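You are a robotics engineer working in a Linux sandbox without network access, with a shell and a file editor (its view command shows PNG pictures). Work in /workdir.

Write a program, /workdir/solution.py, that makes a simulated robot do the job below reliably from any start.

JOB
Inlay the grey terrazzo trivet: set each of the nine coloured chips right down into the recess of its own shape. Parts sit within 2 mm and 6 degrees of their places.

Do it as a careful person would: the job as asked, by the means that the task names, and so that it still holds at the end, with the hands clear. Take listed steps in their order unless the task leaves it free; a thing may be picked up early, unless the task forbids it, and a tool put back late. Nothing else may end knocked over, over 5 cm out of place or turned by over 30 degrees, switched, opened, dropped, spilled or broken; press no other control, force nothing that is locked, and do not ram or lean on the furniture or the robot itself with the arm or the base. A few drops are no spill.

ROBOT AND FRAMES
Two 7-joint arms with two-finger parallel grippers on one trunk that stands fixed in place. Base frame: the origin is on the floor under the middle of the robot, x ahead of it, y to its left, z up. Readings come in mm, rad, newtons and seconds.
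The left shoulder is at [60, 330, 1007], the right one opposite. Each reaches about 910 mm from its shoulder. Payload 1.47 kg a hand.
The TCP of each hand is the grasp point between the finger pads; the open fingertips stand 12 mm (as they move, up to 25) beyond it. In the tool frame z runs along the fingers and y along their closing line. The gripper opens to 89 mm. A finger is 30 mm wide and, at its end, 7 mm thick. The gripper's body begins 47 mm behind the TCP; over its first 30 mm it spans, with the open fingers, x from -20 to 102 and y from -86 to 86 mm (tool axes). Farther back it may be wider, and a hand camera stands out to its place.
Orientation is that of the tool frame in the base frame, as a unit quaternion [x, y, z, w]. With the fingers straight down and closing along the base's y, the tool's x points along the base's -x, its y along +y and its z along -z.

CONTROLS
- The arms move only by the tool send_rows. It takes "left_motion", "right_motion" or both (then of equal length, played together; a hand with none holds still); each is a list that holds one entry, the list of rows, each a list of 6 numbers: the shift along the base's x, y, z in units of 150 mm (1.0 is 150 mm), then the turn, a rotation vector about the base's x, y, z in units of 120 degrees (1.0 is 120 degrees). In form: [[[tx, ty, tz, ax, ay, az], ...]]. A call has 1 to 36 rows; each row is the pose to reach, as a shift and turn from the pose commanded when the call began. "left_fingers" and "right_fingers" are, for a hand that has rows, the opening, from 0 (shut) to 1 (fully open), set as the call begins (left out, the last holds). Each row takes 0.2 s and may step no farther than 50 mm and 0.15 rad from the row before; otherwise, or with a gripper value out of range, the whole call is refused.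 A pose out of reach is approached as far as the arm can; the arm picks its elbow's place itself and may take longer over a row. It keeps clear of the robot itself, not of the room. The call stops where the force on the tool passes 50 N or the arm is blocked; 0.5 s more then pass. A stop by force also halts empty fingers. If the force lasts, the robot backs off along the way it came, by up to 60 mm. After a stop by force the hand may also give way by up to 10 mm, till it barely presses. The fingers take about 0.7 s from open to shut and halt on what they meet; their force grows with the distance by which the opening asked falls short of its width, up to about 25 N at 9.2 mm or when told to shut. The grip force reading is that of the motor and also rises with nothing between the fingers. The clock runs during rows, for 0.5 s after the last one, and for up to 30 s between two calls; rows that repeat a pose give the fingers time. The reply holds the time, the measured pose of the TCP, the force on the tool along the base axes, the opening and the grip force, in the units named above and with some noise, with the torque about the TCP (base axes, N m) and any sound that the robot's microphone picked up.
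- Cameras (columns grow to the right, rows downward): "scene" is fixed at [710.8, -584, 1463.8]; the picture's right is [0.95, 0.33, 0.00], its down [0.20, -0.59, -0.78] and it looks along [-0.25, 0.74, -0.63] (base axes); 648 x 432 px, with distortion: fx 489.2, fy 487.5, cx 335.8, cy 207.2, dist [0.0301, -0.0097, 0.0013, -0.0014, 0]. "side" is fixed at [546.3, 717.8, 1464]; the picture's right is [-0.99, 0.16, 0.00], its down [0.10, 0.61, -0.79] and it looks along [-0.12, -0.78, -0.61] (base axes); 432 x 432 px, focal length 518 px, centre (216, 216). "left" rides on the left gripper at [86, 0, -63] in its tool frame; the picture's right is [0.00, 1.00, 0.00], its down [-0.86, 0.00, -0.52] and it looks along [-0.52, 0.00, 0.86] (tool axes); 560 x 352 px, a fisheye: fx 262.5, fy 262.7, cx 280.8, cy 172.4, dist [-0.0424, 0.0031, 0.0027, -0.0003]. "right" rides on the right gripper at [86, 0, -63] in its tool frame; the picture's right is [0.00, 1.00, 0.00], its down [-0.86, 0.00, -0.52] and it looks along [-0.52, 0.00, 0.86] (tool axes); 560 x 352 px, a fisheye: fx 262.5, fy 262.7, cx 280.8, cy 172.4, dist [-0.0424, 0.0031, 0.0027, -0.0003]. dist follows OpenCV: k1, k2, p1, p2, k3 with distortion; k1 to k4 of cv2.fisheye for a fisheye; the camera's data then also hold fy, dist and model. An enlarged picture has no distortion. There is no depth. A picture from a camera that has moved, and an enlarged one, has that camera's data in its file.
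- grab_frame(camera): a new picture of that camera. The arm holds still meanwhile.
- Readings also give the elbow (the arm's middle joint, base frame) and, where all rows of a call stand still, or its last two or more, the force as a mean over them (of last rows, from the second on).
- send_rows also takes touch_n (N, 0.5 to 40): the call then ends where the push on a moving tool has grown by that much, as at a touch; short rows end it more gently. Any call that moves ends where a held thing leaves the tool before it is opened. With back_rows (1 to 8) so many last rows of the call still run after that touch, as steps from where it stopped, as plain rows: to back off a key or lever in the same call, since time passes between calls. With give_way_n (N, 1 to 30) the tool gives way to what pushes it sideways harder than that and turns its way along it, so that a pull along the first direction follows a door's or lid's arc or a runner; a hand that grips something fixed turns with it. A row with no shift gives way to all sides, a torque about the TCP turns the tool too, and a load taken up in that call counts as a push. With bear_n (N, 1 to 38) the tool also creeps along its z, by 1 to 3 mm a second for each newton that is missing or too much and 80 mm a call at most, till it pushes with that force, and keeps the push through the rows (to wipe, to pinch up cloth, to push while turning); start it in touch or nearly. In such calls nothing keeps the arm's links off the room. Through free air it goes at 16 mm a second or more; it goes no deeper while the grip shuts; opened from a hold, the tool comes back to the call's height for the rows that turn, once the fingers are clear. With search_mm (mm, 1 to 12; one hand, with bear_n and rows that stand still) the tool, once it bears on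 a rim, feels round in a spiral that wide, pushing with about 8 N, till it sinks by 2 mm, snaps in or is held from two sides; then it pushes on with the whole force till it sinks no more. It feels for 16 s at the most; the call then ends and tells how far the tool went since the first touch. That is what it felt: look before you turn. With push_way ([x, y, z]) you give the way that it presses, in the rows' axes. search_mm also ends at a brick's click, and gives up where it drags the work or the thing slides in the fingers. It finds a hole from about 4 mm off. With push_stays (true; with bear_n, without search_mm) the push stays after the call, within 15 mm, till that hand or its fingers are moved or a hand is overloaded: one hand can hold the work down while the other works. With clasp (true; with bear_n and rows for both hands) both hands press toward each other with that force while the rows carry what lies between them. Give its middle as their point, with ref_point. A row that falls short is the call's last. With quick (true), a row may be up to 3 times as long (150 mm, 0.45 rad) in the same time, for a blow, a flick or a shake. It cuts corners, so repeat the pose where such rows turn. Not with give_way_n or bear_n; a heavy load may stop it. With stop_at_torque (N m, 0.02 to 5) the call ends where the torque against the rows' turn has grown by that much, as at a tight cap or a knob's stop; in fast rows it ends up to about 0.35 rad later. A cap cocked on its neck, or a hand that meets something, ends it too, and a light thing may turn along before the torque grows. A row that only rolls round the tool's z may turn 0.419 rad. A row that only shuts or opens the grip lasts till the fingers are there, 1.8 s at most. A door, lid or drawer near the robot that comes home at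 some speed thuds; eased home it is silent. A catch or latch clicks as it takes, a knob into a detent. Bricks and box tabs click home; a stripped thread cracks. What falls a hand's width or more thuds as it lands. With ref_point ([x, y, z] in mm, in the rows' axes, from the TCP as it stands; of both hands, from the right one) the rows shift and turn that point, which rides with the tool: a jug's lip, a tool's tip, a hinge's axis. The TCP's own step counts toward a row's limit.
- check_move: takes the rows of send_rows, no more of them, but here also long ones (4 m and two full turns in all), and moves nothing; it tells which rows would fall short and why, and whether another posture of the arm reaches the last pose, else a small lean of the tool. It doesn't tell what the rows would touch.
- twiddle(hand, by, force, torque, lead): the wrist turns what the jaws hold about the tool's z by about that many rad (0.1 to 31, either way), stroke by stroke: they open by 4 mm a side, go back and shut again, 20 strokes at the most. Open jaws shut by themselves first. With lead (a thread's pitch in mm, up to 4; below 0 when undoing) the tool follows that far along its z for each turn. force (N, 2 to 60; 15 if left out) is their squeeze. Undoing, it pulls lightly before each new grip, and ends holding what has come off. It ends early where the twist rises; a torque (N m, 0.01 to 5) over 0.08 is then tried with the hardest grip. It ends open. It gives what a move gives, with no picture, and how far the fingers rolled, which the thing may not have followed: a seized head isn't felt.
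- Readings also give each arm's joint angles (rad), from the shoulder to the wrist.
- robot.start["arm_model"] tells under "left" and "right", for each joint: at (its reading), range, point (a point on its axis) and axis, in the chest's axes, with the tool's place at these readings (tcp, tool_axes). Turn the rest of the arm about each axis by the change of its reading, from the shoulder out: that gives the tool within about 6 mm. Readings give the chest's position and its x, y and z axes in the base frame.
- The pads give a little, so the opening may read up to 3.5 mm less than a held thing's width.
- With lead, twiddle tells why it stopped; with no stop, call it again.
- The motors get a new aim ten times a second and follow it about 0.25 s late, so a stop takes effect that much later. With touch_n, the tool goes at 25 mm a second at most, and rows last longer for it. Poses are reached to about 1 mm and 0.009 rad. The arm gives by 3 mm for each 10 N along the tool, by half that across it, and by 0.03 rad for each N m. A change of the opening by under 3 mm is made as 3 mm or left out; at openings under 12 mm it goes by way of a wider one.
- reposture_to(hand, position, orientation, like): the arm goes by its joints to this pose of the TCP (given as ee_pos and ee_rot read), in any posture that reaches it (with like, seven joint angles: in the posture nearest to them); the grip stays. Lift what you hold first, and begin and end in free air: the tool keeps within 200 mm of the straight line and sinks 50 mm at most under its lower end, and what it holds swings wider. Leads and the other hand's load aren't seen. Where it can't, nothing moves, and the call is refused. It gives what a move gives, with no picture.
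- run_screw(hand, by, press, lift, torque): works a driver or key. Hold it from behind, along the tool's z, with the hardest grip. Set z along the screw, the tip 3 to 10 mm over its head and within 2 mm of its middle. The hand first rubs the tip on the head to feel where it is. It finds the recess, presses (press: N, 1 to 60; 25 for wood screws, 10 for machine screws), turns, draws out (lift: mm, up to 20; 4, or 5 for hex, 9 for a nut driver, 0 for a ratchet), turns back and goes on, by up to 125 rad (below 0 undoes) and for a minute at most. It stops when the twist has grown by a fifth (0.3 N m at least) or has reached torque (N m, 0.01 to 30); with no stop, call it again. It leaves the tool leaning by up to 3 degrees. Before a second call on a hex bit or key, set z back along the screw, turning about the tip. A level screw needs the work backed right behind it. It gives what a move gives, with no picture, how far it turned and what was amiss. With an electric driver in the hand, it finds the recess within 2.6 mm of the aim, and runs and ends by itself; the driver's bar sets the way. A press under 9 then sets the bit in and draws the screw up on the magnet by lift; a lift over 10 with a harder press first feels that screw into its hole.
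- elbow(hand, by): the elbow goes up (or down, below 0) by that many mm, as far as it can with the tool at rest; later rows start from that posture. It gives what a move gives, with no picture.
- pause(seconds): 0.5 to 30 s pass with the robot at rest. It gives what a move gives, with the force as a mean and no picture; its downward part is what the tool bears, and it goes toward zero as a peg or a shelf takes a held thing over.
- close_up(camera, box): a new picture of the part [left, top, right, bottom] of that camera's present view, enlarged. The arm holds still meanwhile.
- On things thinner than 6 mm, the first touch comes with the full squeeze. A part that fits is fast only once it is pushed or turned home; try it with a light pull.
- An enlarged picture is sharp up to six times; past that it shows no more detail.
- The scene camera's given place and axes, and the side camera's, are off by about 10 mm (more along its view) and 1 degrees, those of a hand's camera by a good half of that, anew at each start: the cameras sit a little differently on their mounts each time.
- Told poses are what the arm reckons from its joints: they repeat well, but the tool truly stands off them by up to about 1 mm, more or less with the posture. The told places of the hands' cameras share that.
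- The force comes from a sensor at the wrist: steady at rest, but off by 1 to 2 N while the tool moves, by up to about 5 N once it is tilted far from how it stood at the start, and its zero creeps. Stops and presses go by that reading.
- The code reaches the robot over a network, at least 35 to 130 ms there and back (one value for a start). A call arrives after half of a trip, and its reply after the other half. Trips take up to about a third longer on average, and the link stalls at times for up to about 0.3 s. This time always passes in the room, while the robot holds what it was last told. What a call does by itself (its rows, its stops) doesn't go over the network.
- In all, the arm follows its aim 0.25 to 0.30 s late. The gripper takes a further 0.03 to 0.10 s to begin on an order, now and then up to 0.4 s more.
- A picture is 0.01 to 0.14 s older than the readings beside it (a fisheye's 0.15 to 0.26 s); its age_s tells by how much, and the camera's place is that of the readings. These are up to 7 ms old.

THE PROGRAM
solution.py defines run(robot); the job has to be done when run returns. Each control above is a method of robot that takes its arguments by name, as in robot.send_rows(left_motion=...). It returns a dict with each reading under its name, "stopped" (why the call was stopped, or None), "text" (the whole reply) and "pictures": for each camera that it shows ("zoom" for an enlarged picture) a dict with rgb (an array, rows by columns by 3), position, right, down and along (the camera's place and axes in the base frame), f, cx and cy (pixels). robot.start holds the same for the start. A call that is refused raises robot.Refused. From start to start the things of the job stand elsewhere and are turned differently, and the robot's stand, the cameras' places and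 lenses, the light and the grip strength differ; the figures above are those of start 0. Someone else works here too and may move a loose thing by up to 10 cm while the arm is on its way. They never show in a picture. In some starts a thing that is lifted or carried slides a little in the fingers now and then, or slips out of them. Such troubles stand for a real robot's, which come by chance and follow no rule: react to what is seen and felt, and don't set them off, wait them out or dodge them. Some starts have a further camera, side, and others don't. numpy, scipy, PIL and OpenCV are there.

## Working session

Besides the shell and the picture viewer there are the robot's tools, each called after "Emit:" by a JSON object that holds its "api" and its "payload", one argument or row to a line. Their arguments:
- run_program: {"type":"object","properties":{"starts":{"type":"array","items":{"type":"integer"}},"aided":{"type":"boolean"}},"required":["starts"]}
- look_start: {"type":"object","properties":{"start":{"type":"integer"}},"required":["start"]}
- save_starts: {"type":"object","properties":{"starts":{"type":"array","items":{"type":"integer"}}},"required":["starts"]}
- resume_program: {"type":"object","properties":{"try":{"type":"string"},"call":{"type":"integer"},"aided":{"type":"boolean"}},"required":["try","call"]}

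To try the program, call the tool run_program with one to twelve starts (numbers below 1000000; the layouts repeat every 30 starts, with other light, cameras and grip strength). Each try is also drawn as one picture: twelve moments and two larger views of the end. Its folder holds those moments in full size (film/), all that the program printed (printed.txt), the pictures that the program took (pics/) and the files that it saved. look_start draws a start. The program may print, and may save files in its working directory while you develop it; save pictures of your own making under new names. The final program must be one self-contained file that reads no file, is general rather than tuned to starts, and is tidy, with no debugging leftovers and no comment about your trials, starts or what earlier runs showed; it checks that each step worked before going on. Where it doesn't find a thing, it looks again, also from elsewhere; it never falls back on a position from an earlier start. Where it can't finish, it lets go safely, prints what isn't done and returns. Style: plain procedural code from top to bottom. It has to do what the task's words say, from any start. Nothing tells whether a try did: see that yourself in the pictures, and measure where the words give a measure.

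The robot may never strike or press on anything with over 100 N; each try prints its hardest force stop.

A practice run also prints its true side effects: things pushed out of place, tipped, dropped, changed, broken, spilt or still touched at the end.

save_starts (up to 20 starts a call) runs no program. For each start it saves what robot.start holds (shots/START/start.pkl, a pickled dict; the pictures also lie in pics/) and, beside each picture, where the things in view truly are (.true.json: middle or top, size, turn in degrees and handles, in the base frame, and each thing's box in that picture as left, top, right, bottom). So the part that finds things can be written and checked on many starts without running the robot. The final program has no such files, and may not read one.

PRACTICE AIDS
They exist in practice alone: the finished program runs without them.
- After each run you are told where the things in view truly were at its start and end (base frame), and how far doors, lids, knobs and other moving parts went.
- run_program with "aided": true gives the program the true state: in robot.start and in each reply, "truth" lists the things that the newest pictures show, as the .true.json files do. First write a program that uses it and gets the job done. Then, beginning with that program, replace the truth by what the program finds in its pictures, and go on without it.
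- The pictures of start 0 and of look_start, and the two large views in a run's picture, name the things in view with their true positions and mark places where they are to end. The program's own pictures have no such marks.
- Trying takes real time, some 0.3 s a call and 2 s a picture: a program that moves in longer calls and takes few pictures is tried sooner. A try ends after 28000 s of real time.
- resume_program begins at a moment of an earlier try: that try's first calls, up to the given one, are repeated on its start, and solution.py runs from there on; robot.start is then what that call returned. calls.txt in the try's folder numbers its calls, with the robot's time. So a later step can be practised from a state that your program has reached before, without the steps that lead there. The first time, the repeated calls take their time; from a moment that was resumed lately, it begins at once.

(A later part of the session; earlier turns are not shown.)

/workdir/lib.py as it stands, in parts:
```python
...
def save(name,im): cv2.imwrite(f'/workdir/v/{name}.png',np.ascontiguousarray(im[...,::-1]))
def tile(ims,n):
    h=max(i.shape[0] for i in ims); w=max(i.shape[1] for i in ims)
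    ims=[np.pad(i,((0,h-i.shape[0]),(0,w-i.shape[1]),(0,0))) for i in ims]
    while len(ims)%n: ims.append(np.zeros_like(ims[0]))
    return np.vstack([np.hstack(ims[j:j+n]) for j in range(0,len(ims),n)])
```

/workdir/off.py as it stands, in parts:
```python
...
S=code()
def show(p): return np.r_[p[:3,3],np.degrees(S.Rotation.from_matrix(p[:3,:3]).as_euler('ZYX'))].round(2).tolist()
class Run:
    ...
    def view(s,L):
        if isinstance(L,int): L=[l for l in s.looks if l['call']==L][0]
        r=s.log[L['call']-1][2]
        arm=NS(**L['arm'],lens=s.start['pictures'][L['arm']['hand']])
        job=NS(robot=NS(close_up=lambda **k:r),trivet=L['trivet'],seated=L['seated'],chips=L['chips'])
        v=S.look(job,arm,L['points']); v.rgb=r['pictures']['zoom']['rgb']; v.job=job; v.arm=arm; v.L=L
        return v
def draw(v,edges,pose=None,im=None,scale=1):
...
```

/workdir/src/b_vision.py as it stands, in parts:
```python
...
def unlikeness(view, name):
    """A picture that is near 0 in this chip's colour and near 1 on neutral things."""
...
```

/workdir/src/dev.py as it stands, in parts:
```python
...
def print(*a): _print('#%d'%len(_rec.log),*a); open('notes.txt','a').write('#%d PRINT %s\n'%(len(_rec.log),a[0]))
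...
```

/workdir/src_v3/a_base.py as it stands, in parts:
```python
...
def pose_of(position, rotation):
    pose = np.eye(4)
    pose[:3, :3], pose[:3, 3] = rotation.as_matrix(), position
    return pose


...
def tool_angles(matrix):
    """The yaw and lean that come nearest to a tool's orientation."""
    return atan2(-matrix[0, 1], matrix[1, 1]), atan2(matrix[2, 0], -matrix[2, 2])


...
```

Emit:
{"api": "run_program", "payload": {
  "starts": [63,4,5,9,32,41],
  "aided": true
}}

```text
start 63: the program ran to its end; ended at 1321 s after 635 calls; force stops 0; side effects: none; picture: runs/017_start63/film.png
truly, at the start (base frame, mm): grey terrazzo trivet middle [613.0, 16.0, 857.0], turned -93.0 degrees; red chip middle [528.0, -129.0, 858.0], turned -118.0 degrees; yellow chip middle [620.0, 169.0, 858.0], turned 138.0 degrees; teal chip middle [517.0, 262.0, 858.0], turned 95.0 degrees; purple chip middle [600.0, -269.0, 858.0], turned -72.0 degrees; orange chip middle [704.0, -161.0, 858.0], turned -93.0 degrees; green chip middle [545.0, 165.0, 858.0], turned -150.0 degrees; blue chip middle [515.0, -215.0, 858.0], turned 134.0 degrees; pink chip middle [577.0, 259.0, 858.0], turned 129.0 degrees; black chip middle [633.0, -168.0, 858.0], turned 91.0 degrees
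truly, at the end (base frame, mm): grey terrazzo trivet middle [613.0, 16.0, 857.0], turned -93.0 degrees; red chip middle [681.0, 79.0, 866.0], turned -73.0 degrees; yellow chip middle [678.0, 15.0, 866.0], turned 22.0 degrees; teal chip middle [671.0, -48.0, 866.0], turned 47.0 degrees; purple chip middle [616.0, 76.0, 866.0], turned -27.0 degrees; orange chip middle [614.0, 15.0, 866.0], turned -108.0 degrees; green chip middle [611.0, -45.0, 866.0], turned -43.0 degrees; blue chip middle [558.0, 80.0, 866.0], turned 67.0 degrees; pink chip middle [555.0, 23.0, 866.0], turned 107.0 degrees; black chip middle [549.0, -41.0, 866.0], turned 7.0 degrees
truly, parts that move: spray bottle trigger turns from 0 (shut) to 20 (open) degrees: -0 at the start, -0 to -0 on the way, -0 at the end
-1.2] 0 1.4 0.61 0.86 424.0
#284 CHAOS blue [606.08, -35.25, 863.56] 46.33 13.39
#289 Looking again: the blue chip slipped out of the fingers.
#312 STUDY red [559.2, -154.05, 865.56] [561.63, -158.86, 865.97, -72.21, -0.15, 0.07] 0 0.16 0.41 0.96 446.0
#319 STUDY purple [695.2, -235.05, 865.56] [692.01, -242.53, 865.82, -74.43, 0.66, -0.25] 0 0.7 0.27 0.94 446.0
#326 STUDY orange [655.2, -227.05, 865.56] [649.61, -226.03, 866.03, 22.05, 0.43, -0.09] 0 0.43 0.47 0.88 438.0
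#335 STUDY blue [643.2, -18.05, 865.56] [643.67, -8.09, 879.81, 44.59, -0.19, 0.57] 0 0.6 14.26 0.84 408.0
#345 STOP stopped in row 6 (left hand): the held thing left the tool; the commanded pose is now the measured one []
#345 Looking again: the blue chip slipped out of the fingers.
#364 STUDY red [559.2, -155.05, 865.56] [561.82, -158.9, 865.7, -72.32, 0.83, -0.5] 0 0.96 0.14 0.85 398.0
#371 STUDY purple [695.2, -235.05, 865.56] [692.23, -242.46, 865.81, -74.38, 0.9, -0.66] 0 1.11 0.25 0.94 442.0
#378 STUDY orange [655.2, -227.05, 865.56] [649.7, -226.0, 865.98, 22.03, 0.33, -0.17] 0 0.37 0.42 0.86 426.0
#385 STUDY blue [579.2, 55.95, 865.56] [590.7, 61.56, 879.69, 58.35, 0.14, 0.61] 0 0.63 14.13 0.87 420.0
#411 STOP stopped in row 16 (left hand): the held thing left the tool; the commanded pose is now the measured one []
#411 Looking again: the yellow chip slipped out of the fingers.
#433 STUDY red [559.2, -155.05, 865.56] [561.73, -158.8, 865.87, -72.29, 0.17, -0.55] 0 0.58 0.32 0.89 414.0
#442 STUDY yellow [675.2, 66.95, 865.56] [674.0, 66.24, 879.96, 58.44, -0.43, 3.16] 0 3.19 14.41 0.59 274.0
#448 STUDY purple [695.2, -235.05, 865.56] [691.97, -242.48, 865.92, -74.32, 0.88, 0.47] 0 1.0 0.36 0.93 438.0
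#455 STUDY orange [655.2, -227.05, 865.56] [649.7, -225.92, 866.03, 22.01, 0.05, 0.6] 0 0.6 0.47 0.89 442.0
#499 STOP stopped in row 5 (left hand): the held thing left the tool; the commanded pose is now the measured one []
#499 Looking again: the teal chip slipped out of the fingers.
#521 STUDY red [559.2, -155.05, 865.56] [561.61, -158.82, 866.16, -72.22, -0.23, 0.08] 0 0.25 0.6 0.97 452.0
#530 STUDY teal [547.2, 204.95, 866.35] [545.99, 209.9, 866.68, -90.11, 0.46, 1.25] 0 1.33 0.34 0.99 430.0
#538 STUDY purple [695.2, -235.05, 865.56] [692.04, -242.5, 865.92, -74.34, -0.1, -0.28] 0 0.3 0.36 0.95 450.0
#545 STUDY orange [655.2, -227.05, 865.56] [649.47, -225.91, 865.81, 22.1, 0.27, -0.53] 0 0.6 0.26 0.9 444.0
#635 All nine chips are set in.
calls 635 cpu 120 wall 1705 clock 1321.0

start 4: the program ran to its end; ended at 837 s after 430 calls; force stops 0; side effects: none; picture: runs/017_start4/film.png
truly, at the start (base frame, mm): grey terrazzo trivet middle [600.0, -64.0, 857.0], turned -97.0 degrees; red chip middle [519.0, -214.0, 858.0], turned -155.0 degrees; yellow chip middle [565.0, 99.0, 858.0], turned -64.0 degrees; teal chip middle [535.0, 235.0, 858.0], turned -27.0 degrees; purple chip middle [617.0, -313.0, 858.0], turned 51.0 degrees; orange chip middle [716.0, -249.0, 858.0], turned -52.0 degrees; green chip middle [498.0, 151.0, 858.0], turned -1.0 degrees; blue chip middle [529.0, -299.0, 858.0], turned -66.0 degrees; pink chip middle [627.0, 143.0, 858.0], turned 95.0 degrees; black chip middle [612.0, -219.0, 858.0], turned -104.0 degrees
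truly, at the end (base frame, mm): grey terrazzo trivet middle [600.0, -64.0, 857.0], turned -97.0 degrees; red chip middle [671.0, -7.0, 866.0], turned -76.0 degrees; yellow chip middle [664.0, -69.0, 866.0], turned 19.0 degrees; teal chip middle [654.0, -132.0, 866.0], turned -136.0 degrees; purple chip middle [606.0, -5.0, 866.0], turned -32.0 degrees; orange chip middle [600.0, -66.0, 866.0], turned -111.0 degrees; green chip middle [593.0, -126.0, 866.0], turned -46.0 degrees; blue chip middle [549.0, 3.0, 866.0], turned 63.0 degrees; pink chip middle [542.0, -53.0, 866.0], turned 103.0 degrees; black chip middle [531.0, -117.0, 866.0], turned 3.0 degrees
truly, parts that move: spray bottle trigger turns from 0 (shut) to 20 (open) degrees: -0 at the start, -0 to -0 on the way, -0 at the end
#44 CHAOS pink [591.73, 150.06, 850.27] 37.85 1.79
#48 Looking again: the pink chip slipped out of the fingers.
#71 STUDY pink [683.69, 198.6, 866.27] [684.61, 200.09, 850.44, 100.7, -1.73, 176.41] 1 3.98 0.16 0.92 434.0
#91 STUDY pink [591.73, 150.06, 866.27] [592.24, 150.65, 849.91, 100.85, -0.3, 178.07] 1 1.95 -0.36 0.93 440.0
#113 STUDY pink [591.73, 150.06, 866.27] [598.74, 159.03, 864.38, 69.26, 57.1, 89.34] 6 0.45 0.03 0.8 404.0
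#136 STUDY pink [585.06, 152.31, 866.27] [584.78, 152.8, 866.72, 13.67, -1.83, -0.23] 0 1.84 0.46 0.88 412.0
#161 CHAOS yellow [656.8, -253.35, 848.81] 54.71 1.53
#166 Looking again: the yellow chip slipped out of the fingers.
#191 STUDY yellow [691.69, -265.4, 864.81] [695.06, -273.34, 873.27, -7.33, -19.89, 19.65] 0 27.67 -0.12 0.76 380.0
#209 STUDY yellow [656.8, -253.35, 864.81] [652.43, -253.71, 865.04, -4.0, 0.43, -1.14] 0 1.22 0.22 0.99 464.0
#215 CHAOS red [601.43, -109.78, 862.81] 29.7 5.65
#219 Looking again: the red chip slipped out of the fingers.
#240 STUDY red [603.69, -96.4, 864.81] [601.25, -99.26, 879.39, -106.37, 0.23, -0.33] 0 0.4 14.57 0.96 448.0
#247 STUDY yellow [647.69, -259.4, 864.81] [652.11, -253.57, 865.17, -4.04, 0.41, -0.53] 0 0.67 0.35 0.75 356.0
#272 CHAOS purple [642.37, -120.09, 862.81] 38.68 7.78
#277 Looking again: the purple chip slipped out of the fingers.
#299 STUDY yellow [645.69, -259.4, 864.81] [652.43, -253.78, 865.2, -4.24, 0.74, 0.14] 0 0.75 0.39 0.81 382.0
#306 STUDY purple [677.69, -104.4, 864.81] [675.35, -109.33, 878.97, -148.0, -0.46, 1.0] 0 1.1 14.16 0.88 414.0
#430 All nine chips are set in.
calls 430 cpu 60 wall 1160 clock 836.5

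start 5: the program ran to its end; ended at 1094 s after 522 calls; force stops 0; side effects: none; picture: runs/017_start5/film.png
truly, at the start (base frame, mm): grey terrazzo trivet middle [640.0, 35.0, 857.0], turned -88.0 degrees; red chip middle [594.0, -116.0, 858.0], turned -7.0 degrees; yellow chip middle [683.0, 200.0, 858.0], turned -176.0 degrees; teal chip middle [621.0, 302.0, 858.0], turned -69.0 degrees; purple chip middle [688.0, -199.0, 858.0], turned 89.0 degrees; orange chip middle [774.0, -148.0, 858.0], turned -78.0 degrees; green chip middle [624.0, 187.0, 858.0], turned -90.0 degrees; blue chip middle [631.0, -203.0, 858.0], turned -98.0 degrees; pink chip middle [733.0, 284.0, 858.0], turned -131.0 degrees; black chip middle [687.0, -107.0, 858.0], turned 89.0 degrees
truly, at the end (base frame, mm): grey terrazzo trivet middle [640.0, 35.0, 857.0], turned -88.0 degrees; red chip middle [702.0, 103.0, 866.0], turned -68.0 degrees; yellow chip middle [704.0, 39.0, 866.0], turned 27.0 degrees; teal chip middle [703.0, -24.0, 866.0], turned -128.0 degrees; purple chip middle [638.0, 95.0, 866.0], turned -24.0 degrees; orange chip middle [640.0, 33.0, 866.0], turned -104.0 degrees; green chip middle [643.0, -27.0, 866.0], turned -38.0 degrees; blue chip middle [579.0, 95.0, 866.0], turned 72.0 degrees; pink chip middle [581.0, 37.0, 866.0], turned 112.0 degrees; black chip middle [580.0, -28.0, 866.0], turned 11.0 degrees
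truly, parts that move: spray bottle trigger turns from 0 (shut) to 20 (open) degrees: -0 at the start, -0 to -0 on the way, -0 at the end
65.33, -69.16, 1.57, -90.21] 4 1.59 -0.03 0.92 414.0
#138 STUDY red [627.05, -136.58, 867.39] [632.76, -135.4, 867.08, -70.46, 1.63, -1.5] 0 2.22 -0.31 0.83 388.0
#145 CHAOS black [645.61, -42.84, 865.39] 41.24 8.16
#150 Looking again: the black chip slipped out of the fingers.
#172 STUDY red [630.1, -132.41, 867.39] [633.06, -135.57, 867.3, -70.44, 4.15, -3.53] 0 5.45 -0.05 0.72 348.0
#179 STUDY black [662.1, -42.41, 867.39] [663.97, -28.13, 881.2, 25.33, 1.85, 4.59] 0 4.95 12.76 0.57 266.0
#200 STUDY black [685.2, -111.31, 867.39] [684.61, -111.46, 867.47, 25.15, 0.4, 3.33] 0 3.35 0.09 0.95 432.0
#206 CHAOS blue [723.54, -151.5, 851.39] 51.77 3.47
#211 Looking again: the blue chip slipped out of the fingers.
#231 STUDY red [630.1, -132.41, 867.39] [632.77, -135.26, 867.21, -70.39, 0.84, -0.78] 0 1.14 -0.18 0.88 408.0
#238 STUDY orange [766.1, -135.41, 867.39] [775.98, -129.62, 862.88, -4.61, -82.01, -95.52] 6 7.99 -8.4 0.26 142.0
#245 STUDY orange [830.1, -68.41, 867.39] [824.74, -61.68, 870.42, -89.93, 0.72, 88.32] 2 1.82 2.8 0.36 174.0
#252 STUDY orange [773.14, -149.07, 867.39] [774.62, -128.25, 865.15, -24.14, -79.36, -75.71] 6 10.64 -9.47 0.27 144.0
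#259 STUDY orange [824.1, -40.41, 867.39] [824.2, -41.97, 869.7, -90.36, 0.23, 89.97] 2 0.23 2.3 0.4 194.0
#266 STUDY blue [764.1, -154.41, 867.39] [768.34, -159.99, 883.62, -10.13, -0.02, 0.44] 0 0.44 16.23 0.8 380.0
#273 STUDY black [684.1, -118.41, 867.39] [684.63, -111.59, 867.36, 25.2, -0.17, 2.96] 0 2.96 -0.02 0.87 402.0
#287 STUDY orange [774.1, -131.41, 867.39] [781.78, -130.15, 852.02, -9.61, -4.0, -92.16] 5 4.54 -15.06 0.27 130.0
#294 STUDY orange [796.1, -175.41, 867.39] [791.47, -166.27, 858.1, 89.5, 0.08, -26.77] 0 26.77 -14.6 0.29 154.0
#301 STUDY orange [866.1, -119.41, 867.39] [865.87, -134.64, 894.75, -0.32, 0.21, 86.9] 2 3.11 26.93 0.3 128.0
#308 STUDY orange [638.1, -25.41, 867.39] [644.74, -19.82, 860.77, -68.23, 38.86, -133.68] 4 35.71 -4.08 0.27 136.0
#332 TAMP blue 0.14 0.0
#341 CHAOS green [628.44, 191.83, 849.88] 57.41 23.72
#346 Looking again: the green chip slipped out of the fingers.
#366 STUDY red [630.1, -135.41, 867.39] [632.77, -135.32, 867.42, -70.46, 1.99, -1.93] 0 2.77 0.03 0.85 398.0
#374 STUDY green [686.1, 164.59, 865.88] [690.99, 166.61, 866.29, -4.03, -0.64, 1.21] 0 1.37 0.41 0.72 330.0
#382 STUDY black [684.1, -118.41, 867.39] [684.81, -111.48, 867.48, 25.22, 0.59, 2.65] 0 2.72 0.1 0.95 436.0
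#522 All nine chips are set in.
calls 522 cpu 99 wall 1450 clock 1093.5

start 9: the program ran to its end; ended at 858 s after 435 calls; force stops 0; side effects: none; picture: runs/017_start9/film.png
truly, at the start (base frame, mm): grey terrazzo trivet middle [606.0, 13.0, 857.0], turned -91.0 degrees; red chip middle [575.0, -144.0, 858.0], turned 36.0 degrees; yellow chip middle [613.0, 172.0, 858.0], turned 177.0 degrees; teal chip middle [643.0, 284.0, 858.0], turned 7.0 degrees; purple chip middle [616.0, -233.0, 858.0], turned -166.0 degrees; orange chip middle [717.0, -169.0, 858.0], turned -170.0 degrees; green chip middle [519.0, 178.0, 858.0], turned -1.0 degrees; blue chip middle [520.0, -212.0, 858.0], turned 158.0 degrees; pink chip middle [703.0, 220.0, 858.0], turned -179.0 degrees; black chip middle [651.0, -122.0, 858.0], turned 167.0 degrees
truly, at the end (base frame, mm): grey terrazzo trivet middle [606.0, 13.0, 857.0], turned -91.0 degrees; red chip middle [670.0, 78.0, 866.0], turned -71.0 degrees; yellow chip middle [670.0, 15.0, 866.0], turned 24.0 degrees; teal chip middle [667.0, -49.0, 866.0], turned 50.0 degrees; purple chip middle [607.0, 74.0, 866.0], turned -25.0 degrees; orange chip middle [607.0, 12.0, 866.0], turned -105.0 degrees; green chip middle [606.0, -48.0, 866.0], turned -41.0 degrees; blue chip middle [548.0, 76.0, 866.0], turned 69.0 degrees; pink chip middle [548.0, 19.0, 866.0], turned 109.0 degrees; black chip middle [544.0, -47.0, 866.0], turned 9.0 degrees
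#45 CHAOS yellow [618.96, 209.68, 850.61] 49.61 7.02
#50 Looking again: the yellow chip slipped out of the fingers.
#72 STUDY yellow [648.61, 210.67, 866.61] [645.33, 216.92, 866.81, 154.35, -0.29, -3.33] 0 3.35 0.22 0.74 344.0
#78 CHAOS pink [617.96, 113.9, 864.61] 39.65 8.74
#82 Looking again: the pink chip slipped out of the fingers.
#105 STUDY yellow [648.61, 210.67, 866.61] [645.31, 216.74, 867.13, 154.39, 0.96, -4.98] 0 5.07 0.56 0.77 364.0
#112 STUDY pink [642.61, 90.67, 866.61] [651.05, 90.85, 880.69, 134.83, 1.56, -4.35] 0 4.62 12.35 0.68 318.0
#132 STUDY pink [613.76, 176.35, 866.61] [613.12, 176.57, 866.69, -165.7, 2.58, -0.75] 0 2.69 0.09 0.95 456.0
#138 CHAOS red [639.72, 100.42, 864.61] 40.08 24.31
#142 Looking again: the red chip slipped out of the fingers.
#165 STUDY red [658.61, 99.67, 866.61] [662.49, 91.86, 880.95, -78.74, 1.04, 1.95] 0 2.21 14.35 0.79 370.0
#172 STUDY yellow [648.61, 208.67, 866.61] [645.49, 216.84, 866.64, 154.12, -0.65, -2.86] 0 2.94 0.04 0.86 406.0
#179 STUDY pink [614.61, 178.67, 866.61] [613.13, 176.35, 866.92, -165.68, 2.09, -1.29] 0 2.46 0.32 0.86 408.0
#224 CHAOS teal [631.45, 249.39, 850.61] 39.95 24.6
#228 Looking again: the teal chip slipped out of the fingers.
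#250 STUDY teal [662.61, 242.67, 866.61] [674.2, 243.53, 861.7, 138.12, -0.19, 90.5] 3 0.54 0.17 0.7 328.0
#257 STUDY pink [614.61, 178.67, 866.61] [613.13, 176.6, 866.67, -165.42, 1.46, -1.33] 0 1.97 0.06 0.86 406.0
#282 STUDY teal [627.48, 249.95, 866.61] [655.67, 246.75, 862.13, 78.5, -0.43, 89.45] 3 0.7 0.45 0.83 390.0
#305 STUDY teal [627.48, 249.95, 866.61] [630.36, 250.34, 866.72, 80.18, -2.15, -0.52] 0 2.21 0.12 0.81 364.0
#435 All nine chips are set in.
calls 435 cpu 65 wall 1169 clock 858.2

start 32: the program ran to its end; ended at 1066 s after 526 calls; force stops 0; side effects: none; picture: runs/017_start32/film.png
truly, at the start (base frame, mm): grey terrazzo trivet middle [614.0, -53.0, 857.0], turned -91.0 degrees; red chip middle [533.0, -199.0, 858.0], turned -23.0 degrees; yellow chip middle [634.0, 117.0, 858.0], turned 140.0 degrees; teal chip middle [592.0, 198.0, 858.0], turned 90.0 degrees; purple chip middle [629.0, -327.0, 858.0], turned 51.0 degrees; orange chip middle [717.0, -270.0, 858.0], turned 60.0 degrees; green chip middle [544.0, 140.0, 858.0], turned -100.0 degrees; blue chip middle [535.0, -309.0, 858.0], turned -161.0 degrees; pink chip middle [669.0, 211.0, 858.0], turned 178.0 degrees; black chip middle [643.0, -217.0, 858.0], turned -78.0 degrees
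truly, at the end (base frame, mm): grey terrazzo trivet middle [614.0, -53.0, 857.0], turned -91.0 degrees; red chip middle [678.0, 10.0, 866.0], turned -71.0 degrees; yellow chip middle [678.0, -52.0, 866.0], turned 24.0 degrees; teal chip middle [674.0, -115.0, 866.0], turned 49.0 degrees; purple chip middle [615.0, 7.0, 866.0], turned -26.0 degrees; orange chip middle [614.0, -55.0, 866.0], turned -106.0 degrees; green chip middle [613.0, -114.0, 866.0], turned -41.0 degrees; blue chip middle [556.0, 9.0, 866.0], turned 69.0 degrees; pink chip middle [556.0, -48.0, 866.0], turned 109.0 degrees; black chip middle [551.0, -113.0, 866.0], turned 9.0 degrees
truly, parts that move: stirrer power key slides from 0 (shut) to 2 (open) mm: -0 at the start, -0 to -0 on the way, -0 at the end
 849.77] 49.07 19.22
#97 Looking again: the blue chip slipped out of the fingers.
#120 STUDY purple [601.71, -248.58, 865.77] [609.39, -246.3, 866.18, 51.31, 0.1, -1.37] 0 1.38 0.41 0.84 396.0
#127 STUDY orange [713.71, -270.58, 865.77] [716.82, -269.9, 866.04, 60.47, -0.05, 0.92] 0 0.93 0.27 0.97 482.0
#134 STUDY blue [633.71, -268.58, 865.77] [638.25, -278.22, 866.05, -40.13, 0.6, 0.98] 0 1.15 0.28 0.88 430.0
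#143 CHAOS green [628.83, -76.22, 863.77] 58.83 20.73
#148 Looking again: the green chip slipped out of the fingers.
#171 STUDY purple [601.71, -248.58, 865.77] [609.28, -246.48, 866.2, 51.32, 0.31, -1.28] 0 1.31 0.43 0.83 390.0
#178 STUDY orange [713.71, -270.58, 865.77] [716.87, -269.8, 865.9, 60.43, -0.15, 0.64] 0 0.66 0.13 0.99 484.0
#185 STUDY green [673.71, -73.58, 865.77] [673.2, -69.75, 880.19, -168.01, 0.61, -4.0] 0 4.05 13.53 0.96 440.0
#192 STUDY blue [633.71, -268.58, 865.77] [638.42, -278.24, 865.93, -40.3, 0.09, 0.84] 0 0.84 0.16 0.94 462.0
#215 STUDY green [573.67, -287.48, 865.77] [573.46, -287.09, 866.13, -47.34, 0.21, 1.95] 0 1.96 0.37 0.85 392.0
#224 CHAOS orange [647.46, -102.27, 863.77] 60.26 23.95
#229 Looking again: the orange chip slipped out of the fingers.
#251 STUDY purple [601.71, -250.58, 865.77] [609.21, -246.09, 866.19, 51.32, 1.3, -2.34] 0 2.68 0.43 0.8 376.0
#258 STUDY orange [669.71, -59.58, 865.77] [676.53, -54.28, 878.21, 78.77, 13.31, 0.56] 0 13.32 8.21 0.7 352.0
#265 STUDY green [573.71, -284.58, 865.77] [573.51, -287.05, 866.14, -47.37, -0.06, 0.02] 0 0.06 0.37 0.95 436.0
#274 STUDY blue [633.71, -268.58, 865.77] [638.1, -278.45, 866.5, -40.2, 0.19, 1.07] 0 1.09 0.73 0.9 432.0
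#297 STUDY orange [550.34, 142.91, 865.74] [550.78, 145.39, 866.09, 76.69, 1.05, -1.49] 0 1.82 0.35 0.94 468.0
#303 CHAOS pink [661.91, 36.9, 863.74] 47.28 14.54
#308 Looking again: the pink chip slipped out of the fingers.
#330 STUDY purple [601.71, -250.58, 865.77] [609.36, -246.43, 866.45, 51.27, -0.29, -1.15] 0 1.18 0.68 0.82 388.0
#338 STUDY orange [555.71, 145.42, 865.74] [550.76, 145.02, 866.1, 76.56, -0.31, -1.56] 0 1.59 0.36 0.69 342.0
#346 STUDY green [571.71, -284.58, 865.77] [573.38, -287.31, 866.0, -47.21, -0.48, -0.14] 0 0.5 0.23 0.89 408.0
#355 STUDY blue [633.71, -268.58, 865.77] [638.55, -278.3, 866.17, -40.29, 0.0, 0.01] 0 0.01 0.4 0.92 442.0
#362 STUDY pink [697.71, 23.42, 865.77] [697.08, 32.44, 880.36, 174.16, -1.89, -1.4] 0 2.35 14.6 0.69 324.0
#526 All nine chips are set in.
calls 526 cpu 103 wall 1412 clock 1066.4

start 41: the program ran to its end; ended at 1269 s after 623 calls; force stops 0; side effects: none; picture: runs/017_start41/film.png
truly, at the start (base frame, mm): grey terrazzo trivet middle [655.0, -54.0, 857.0], turned -92.0 degrees; red chip middle [604.0, -202.0, 858.0], turned -29.0 degrees; yellow chip middle [667.0, 113.0, 858.0], turned -114.0 degrees; teal chip middle [621.0, 223.0, 858.0], turned -152.0 degrees; purple chip middle [660.0, -292.0, 858.0], turned 91.0 degrees; orange chip middle [753.0, -201.0, 858.0], turned 1.0 degrees; green chip middle [564.0, 138.0, 858.0], turned 132.0 degrees; blue chip middle [581.0, -264.0, 858.0], turned 26.0 degrees; pink chip middle [745.0, 175.0, 858.0], turned 101.0 degrees; black chip middle [786.0, -85.0, 858.0], turned 97.0 degrees
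truly, at the end (base frame, mm): grey terrazzo trivet middle [655.0, -54.0, 857.0], turned -92.0 degrees; red chip middle [721.0, 10.0, 866.0], turned -72.0 degrees; yellow chip middle [719.0, -53.0, 866.0], turned 23.0 degrees; teal chip middle [714.0, -116.0, 866.0], turned -132.0 degrees; purple chip middle [657.0, 6.0, 866.0], turned -27.0 degrees; orange chip middle [655.0, -55.0, 866.0], turned -107.0 degrees; green chip middle [653.0, -115.0, 866.0], turned -42.0 degrees; blue chip middle [599.0, 10.0, 866.0], turned 68.0 degrees; pink chip middle [597.0, -47.0, 866.0], turned 108.0 degrees; black chip middle [591.0, -112.0, 866.0], turned 8.0 degrees
een [680.62, -116.82, 864.02] 49.71 11.62
#158 Looking again: the green chip slipped out of the fingers.
#183 STUDY purple [729.19, -294.81, 866.02] [734.89, -288.7, 866.5, 94.83, 0.09, -0.0] 0 0.09 0.48 1.0 472.0
#190 STUDY green [707.19, -98.81, 866.02] [718.35, -92.5, 880.38, -137.7, -0.04, 1.16] 0 1.16 14.36 0.89 410.0
#197 STUDY blue [707.19, -191.81, 866.02] [715.03, -196.65, 866.64, 20.9, -0.93, -0.34] 0 0.99 0.62 0.96 464.0
#204 STUDY black [789.19, -91.81, 866.02] [785.85, -83.88, 866.26, 97.14, 0.77, 2.22] 0 2.35 0.24 0.7 322.0
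#226 CHAOS purple [669.11, -251.2, 850.02] 43.23 24.09
#231 Looking again: the purple chip slipped out of the fingers.
#254 STUDY purple [795.19, -248.81, 866.02] [791.66, -253.65, 850.45, -175.17, 0.67, 179.66] 1 0.75 0.43 0.66 312.0
#261 STUDY blue [707.19, -191.81, 866.02] [715.04, -196.84, 866.55, 20.89, -0.68, 0.09] 0 0.68 0.53 0.93 458.0
#268 STUDY black [787.19, -91.81, 866.02] [785.81, -84.15, 866.34, 97.18, 0.19, 1.71] 0 1.72 0.32 0.78 356.0
#288 STUDY purple [669.11, -251.2, 866.02] [668.76, -252.15, 849.62, -114.8, -1.36, -179.93] 1 1.36 -0.4 0.98 464.0
#310 STUDY purple [669.11, -251.2, 866.02] [673.71, -250.59, 869.08, -81.84, 0.28, -89.71] 3 0.41 0.02 0.85 410.0
#333 STUDY purple [657.21, -252.74, 866.02] [663.8, -252.39, 866.22, -82.37, 0.42, -0.4] 0 0.58 0.2 0.98 464.0
#339 CHAOS orange [649.08, -129.15, 864.02] 60.87 19.99
#344 Looking again: the orange chip slipped out of the fingers.
#368 STUDY purple [671.19, -246.81, 866.02] [663.92, -252.24, 866.18, -81.97, -0.24, -0.55] 0 0.6 0.16 0.88 416.0
#375 STUDY orange [691.19, -95.81, 866.02] [689.45, -84.62, 876.37, 14.38, 32.69, -89.44] 4 0.52 13.85 0.82 424.0
#382 STUDY blue [707.19, -191.81, 866.02] [715.01, -196.68, 866.55, 20.79, -0.83, -0.27] 0 0.87 0.53 0.98 482.0
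#389 STUDY black [789.19, -91.81, 866.02] [786.03, -83.66, 866.32, 97.3, 0.65, 2.81] 0 2.89 0.31 0.67 304.0
#412 STUDY orange [585.74, -259.9, 866.02] [588.24, -259.66, 866.05, -50.84, -0.18, -1.51] 0 1.52 0.03 0.85 422.0
#501 Looking again: the yellow chip does not lie right in the fingers.
#522 STUDY yellow [673.19, 117.19, 866.61] [666.81, 112.93, 866.74, -113.51, -0.62, 0.57] 0 0.84 0.13 0.84 390.0
#530 STUDY black [787.19, -91.81, 866.02] [785.76, -83.88, 866.45, 97.13, 0.89, 2.43] 0 2.59 0.43 0.73 332.0
#599 STUDY yellow [606.25, 150.08, 866.61] [605.52, 149.59, 866.75, 21.84, -1.28, -0.11] 0 1.28 0.14 0.94 446.0
#623 All nine chips are set in.
calls 623 cpu 131 wall 1686 clock 1269.2
```

```bash
cd /workdir && awk -F'[# ]' '$2>=245 && $2<=310' runs/017_start9/notes.txt | cut -c1-200; echo; awk -F'[# ]' '$2>=490 && $2<=545' runs/017_start41/notes.txt | cut -c1-200
```

```text
#250 STUDY teal [662.61, 242.67, 866.61] [674.2, 243.53, 861.7, 138.12, -0.19, 90.5] 3 0.54 0.17 0.7 328.0
#257 STUDY pink [614.61, 178.67, 866.61] [613.13, 176.6, 866.67, -165.42, 1.46, -1.33] 0 1.97 0.06 0.86 406.0
#257 teal left over 9.15 [138.12, -0.0] [654.22, 246.18, 861.61, 81.97, 0.0, 90.0]
#259  hover [-0.27, -0.01, -0.63, -0.01, 0.08, -0.0] 1.0 156.0
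#260   lower 14 [0.34, 14.1, 0.1, 0.12, -0.04, 0.04] -0.5
#261   lower 0 [-0.29, 0.3, -0.01, 0.12, -0.04, 0.04] -0.6
#263  grip 0.0 [-0.34, -0.01, -0.03, -0.01, -0.19, 0.0] 1.0 56.0 -0.18
#266   lower 9 [0.32, 8.28, 0.28, 0.02, 0.31, -0.01] -1.2
#267   lower -3 [-0.24, -0.42, 0.35, 0.02, -0.17, -0.0] -0.2
#268   lower -3 [-0.24, -0.42, 0.35, 0.02, -0.17, -0.0] -0.3
#269   lower -8 [-0.34, -0.42, 0.37, 0.02, -0.17, -0.0] -0.2
#276 reposture left [-0.35, -0.38, -0.01, 2.04, -0.0, 1.48, -0.52]
#282 STUDY teal [627.48, 249.95, 866.61] [655.67, 246.75, 862.13, 78.5, -0.43, 89.45] 3 0.7 0.45 0.83 390.0
#282 teal left over 9.15 [78.5, -0.0] [654.22, 246.18, 861.61, 81.97, 0.0, 90.0]
#285  hover [-0.03, -0.01, 0.09, -0.01, 0.28, 0.0] 1.0 156.0
#286   lower 14 [-0.14, 14.19, -0.97, -0.01, 0.02, 0.16] -0.8
#287   lower 0 [0.04, 0.01, 0.5, 0.01, 0.02, -0.0] -0.6
#289  grip 0.0 [0.05, -0.0, 0.49, -0.0, 0.12, -0.0] 1.0 56.0 -0.13
#292   lower 9 [-0.23, 7.88, -0.42, 0.06, -0.09, 0.08] -0.9
#293   lower -3 [0.65, 0.18, 0.06, 0.06, -0.09, 0.08] -0.6
#294   lower -3 [0.35, 0.18, 0.1, 0.06, -0.09, 0.08] -0.5
#295   lower -8 [0.44, 0.18, -0.01, 0.06, -0.09, 0.08] -0.5
#305 STUDY teal [627.48, 249.95, 866.61] [630.36, 250.34, 866.72, 80.18, -2.15, -0.52] 0 2.21 0.12 0.81 364.0
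#305 pink left in 2.1 [14.59, -0.0] [547.69, 19.2, 874.61, 109.1, 0.0, 0.0]
#308  hover [-0.22, -0.21, 0.0, -0.17, -0.01, -0.01] 1.0 168.0
#309   lower 14 [0.09, -0.08, 13.75, 0.17, 0.1, 0.25] -0.8
#310   lower 0 [0.3, -0.45, 0.35, 0.17, 0.1, 0.25] -0.3

#490   lower 13 [-0.69, 0.18, 13.2, -0.11, -0.01, 0.23] -0.3
#491   lower 8 [0.45, -0.51, 8.2, -0.11, -0.01, 0.23] 0.3
#492   lower -2.5 [0.23, 0.09, -0.1, -0.11, -0.01, 0.23] 2.7
#495  seated red [0.49, -0.2, -0.0, -0.22, -0.01, 0.0] 0.92 142.0
#495 yellow left in 31.0 [67.09, 31.0] [718.94, -53.32, 874.61, 23.11, 0.0, 0.0]
#497  hover [-1.12, 0.0, -0.0, -0.89, -0.01, -0.01] 0.99 166.0
#498   lower 14 [-0.21, 0.03, 13.98, 0.11, -0.21, -0.15] 0.7
#499   lower 0 [-0.37, 0.4, -0.12, 0.11, -0.21, -0.15] 0.5
#501  grip 0.0 [-0.29, 0.11, -0.0, 0.33, 0.0, 0.0] 0.05 4.0 -0.5
#501 PRINT Looking again: the yellow chip does not lie right in the fingers.
#505 trivet 0.92 [655.19, -53.81, 864.71, -2.0, 0.0, 0.0] 1.0 398.0 [655.3, -53.92, 864.72, -2.04, 0.0, -1.19]
#507  cork blue 0.0
#507  cork green 0.0
#507  cork orange 0.0
#507  cork pink 0.0
#507  cork purple 0.0
#507  cork red 0.0
#509 search teal [620.88, 222.54, 866.61, 28.29, 0.01, -0.0] 1.0
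#512 search black [785.66, -83.95, 866.61, 96.91, 0.01, 0.01] 0.73
#522 STUDY yellow [673.19, 117.19, 866.61] [666.81, 112.93, 866.74, -113.51, -0.62, 0.57] 0 0.84 0.13 0.84 390.0
#530 STUDY black [787.19, -91.81, 866.02] [785.76, -83.88, 866.45, 97.13, 0.89, 2.43] 0 2.59 0.43 0.73 332.0
#530 teal right in 26.0 [-151.71, 26.0] [714.15, -116.49, 874.02, 48.11, 0.0, 0.0]
#532  hover [0.58, 0.07, -0.0, 0.18, -0.0, -0.01] 1.0 160.0
#533   lower 14 [-0.22, 0.28, 13.39, -0.15, -0.25, 0.07] -0.4
#534   lower 0 [0.17, -0.27, 0.09, -0.15, -0.25, 0.07] -0.5
#536  grip 0.0 [0.39, -0.15, -0.0, 0.53, 0.0, 0.01] 1.0 64.0 -0.25
#539  held 0.0 [0.0, 0.06, 0.27, 0.03, 0.0, 0.0] 1.0 64.0 -0.25
#539  recess 28 [-0.45, 0.11, -0.0, 0.13, 0.0, -0.01] 0.98 172.0 0.09
#541   lower 13 [-0.01, -0.77, 13.68, 0.24, 0.16, 0.26] -0.6
#542   lower 8 [-0.32, -0.12, 8.28, 0.24, 0.16, 0.26] -0.6
#543   lower -2.5 [0.88, 0.03, 0.09, 0.2, 0.01, 0.06] 3.2
```

View /workdir/runs/017_start4/film.png

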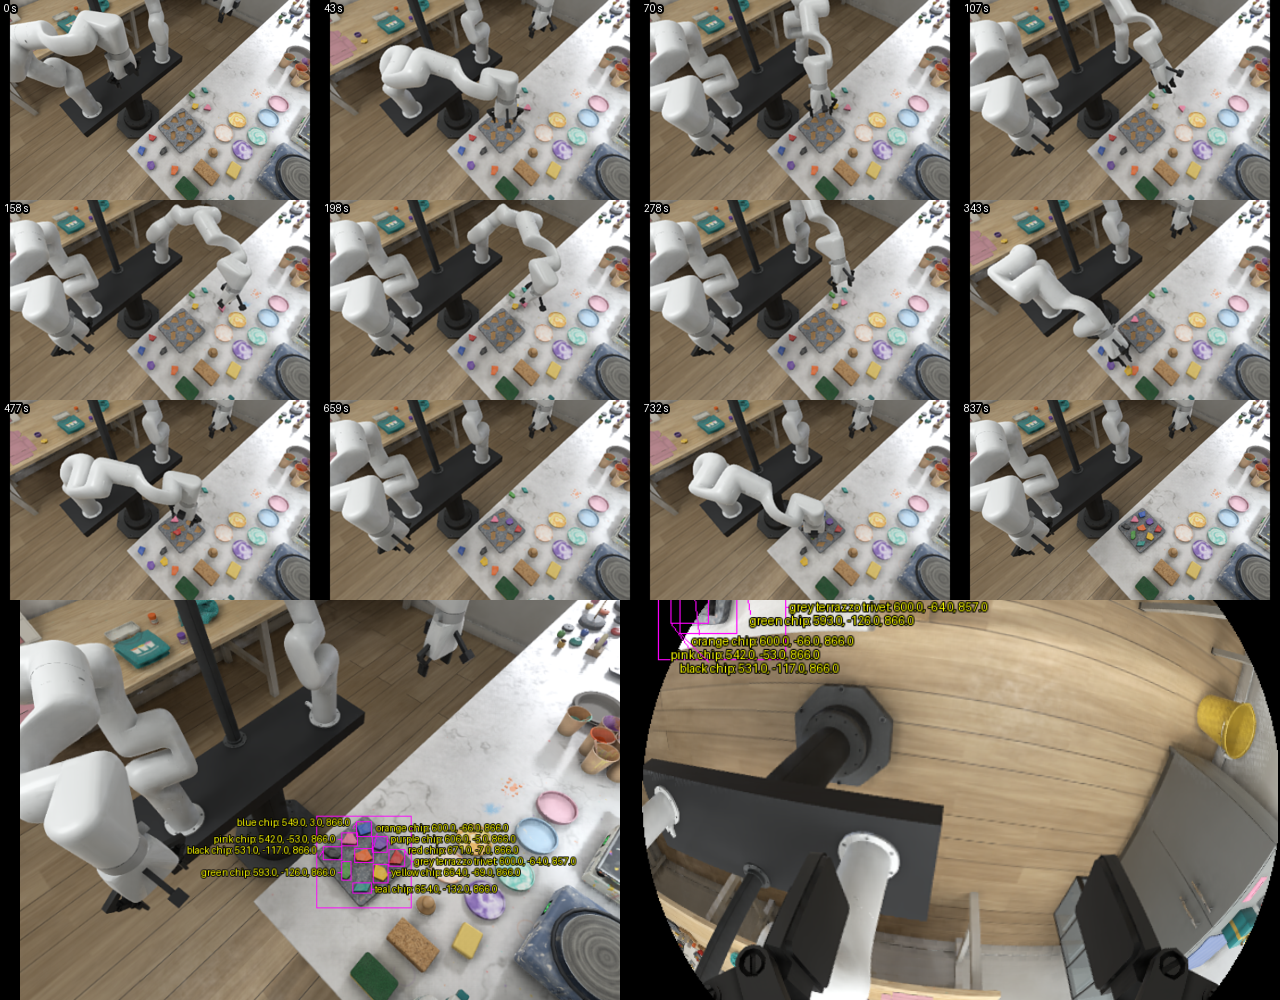

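```bash
cd /workdir && cat > t12.py <<'EOF'
from off import *
R=Run(17,9)
for i in list(range(266,275))+list(range(292,299)):
    n,k,r=R.log[i]
    if n=='send_rows':
        print(i+1,len(k['left_motion'][0]),k.get('touch_n'),k.get('left_fingers'),np.round(r['left_ee_pos'],1),np.degrees(S.tool_angles(S.Rotation.from_quat(r['left_ee_rot']).as_matrix())).round(1),show(S.pose_of([0,0,0],S.Rotation.from_quat(r['left_ee_rot'])))[3:],r['left_force'],r['left_grip_width'],r['stopped'])
R=Run(17,41)
ims=[]
for c in (497,501):
    v=R.view(c); ims.append(v.rgb); im=S.unlikeness(v,'yellow'); ims.append(draw(v,[],im=im)); ims.append(np.uint8(v.rgb*(1-0.5*v.hidden[...,None])))
save('a',tile(ims,3))
EOF
python3 t12.py; sed -n 1,60p lib.py | grep -n "def " 
```

```text
267 14 3 None [646.7 246.9 890.1] [82.  -0.2] [-98.03, 0.16, 179.99] [0.3, -0.2, -0.2] 16.0 stopped in row 13 (left hand): the force on the tool changed by as much as was asked; the commanded pose now lies on the row's line, as far along as the tool got
268 5 3 None [646.7 246.9 890.1] [82.  -0.2] [-98.03, 0.16, 179.99] [0.0, -0.2, -0.3] 16.0 stopped in row 4 (left hand): the force on the tool changed by as much as was asked; the commanded pose now lies on the row's line, as far along as the tool got
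269 10 3 None [646.7 246.8 890.1] [82.  -0.2] [-98.03, 0.16, 179.99] [0.0, -0.2, -0.2] 16.0 stopped in row 4 (left hand): the force on the tool changed by as much as was asked; the commanded pose now lies on the row's line, as far along as the tool got
270 10 10 None [615.8 251.2 885.4] [81.6 -0.3] [-98.19, 0.2, -134.22] [-0.1, -0.2, -0.9] 16.0 None
271 5 None 0.22522522522522523 [616.4 251.5 885.8] [82.1 -0.2] [-97.78, 0.14, -133.96] [0.4, -0.6, -0.5] 20.4 None
272 8 None None [587.3 255.5 913.1] [82.1 -0.1] [-97.82, 0.06, -134.03] [0.4, -0.1, -0.7] 20.4 None
273 9 None None [587.8 255.6 933.1] [81.8 -0.3] [-98.19, 0.35, -179.7] [-0.4, -0.2, -0.8] 20.4 None
274 7 None None [ 587.6  254.9 1037.1] [81.8 -0.3] [-98.19, 0.35, -179.7] [0.1, 0.0, -0.2] 20.4 None
275 15 None None [ 400.1  460.3 1097.6] [ 1.711e+02 -1.000e-01] [-8.95, 0.11, 179.99] [0.1, 0.0, -0.9] 20.4 None
293 13 3 None [646.5 247.9 890.5] [81.8  0. ] [-98.19, -0.01, 179.84] [0.4, -0.3, -0.6] 16.0 stopped in row 11 (left hand): the force on the tool changed by as much as was asked; the commanded pose now lies on the row's line, as far along as the tool got
294 6 3 None [646.5 247.6 890.5] [81.8  0. ] [-98.19, -0.01, 179.84] [0.2, -0.3, -0.5] 16.0 stopped in row 4 (left hand): the force on the tool changed by as much as was asked; the commanded pose now lies on the row's line, as far along as the tool got
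295 11 3 None [646.4 247.7 890.5] [81.8  0. ] [-98.19, -0.01, 179.84] [-0.1, -0.3, -0.5] 16.0 stopped in row 4 (left hand): the force on the tool changed by as much as was asked; the commanded pose now lies on the row's line, as far along as the tool got
296 10 10 None [615.4 251.8 885.4] [82.   0.3] [-98.2, -0.19, -133.55] [0.7, -0.4, -1.5] 16.0 None
297 5 None 0.22522522522522523 [615.6 251.9 884.9] [82.   0.1] [-98.06, -0.07, -133.59] [0.7, -0.4, -0.6] 20.4 None
298 8 None None [586.2 255.6 912.7] [82.   0.1] [-98.06, -0.07, -133.59] [1.0, -0.1, -1.0] 20.4 None
299 9 None None [586.6 255.7 933.1] [82.   0.2] [-98.03, -0.23, -179.74] [0.3, -0.1, -0.8] 20.4 None
3:def camR(c): 
6:def project(c,P,R=None,t=None):
18:def ortho(c,centre,half,z,res,yaw=0,R=None,t=None):
25:def truth(i):
30:def save(name,im): cv2.imwrite(f'/workdir/v/{name}.png',np.ascontiguousarray(im[...,::-1]))
31:def tile(ims,n):
```

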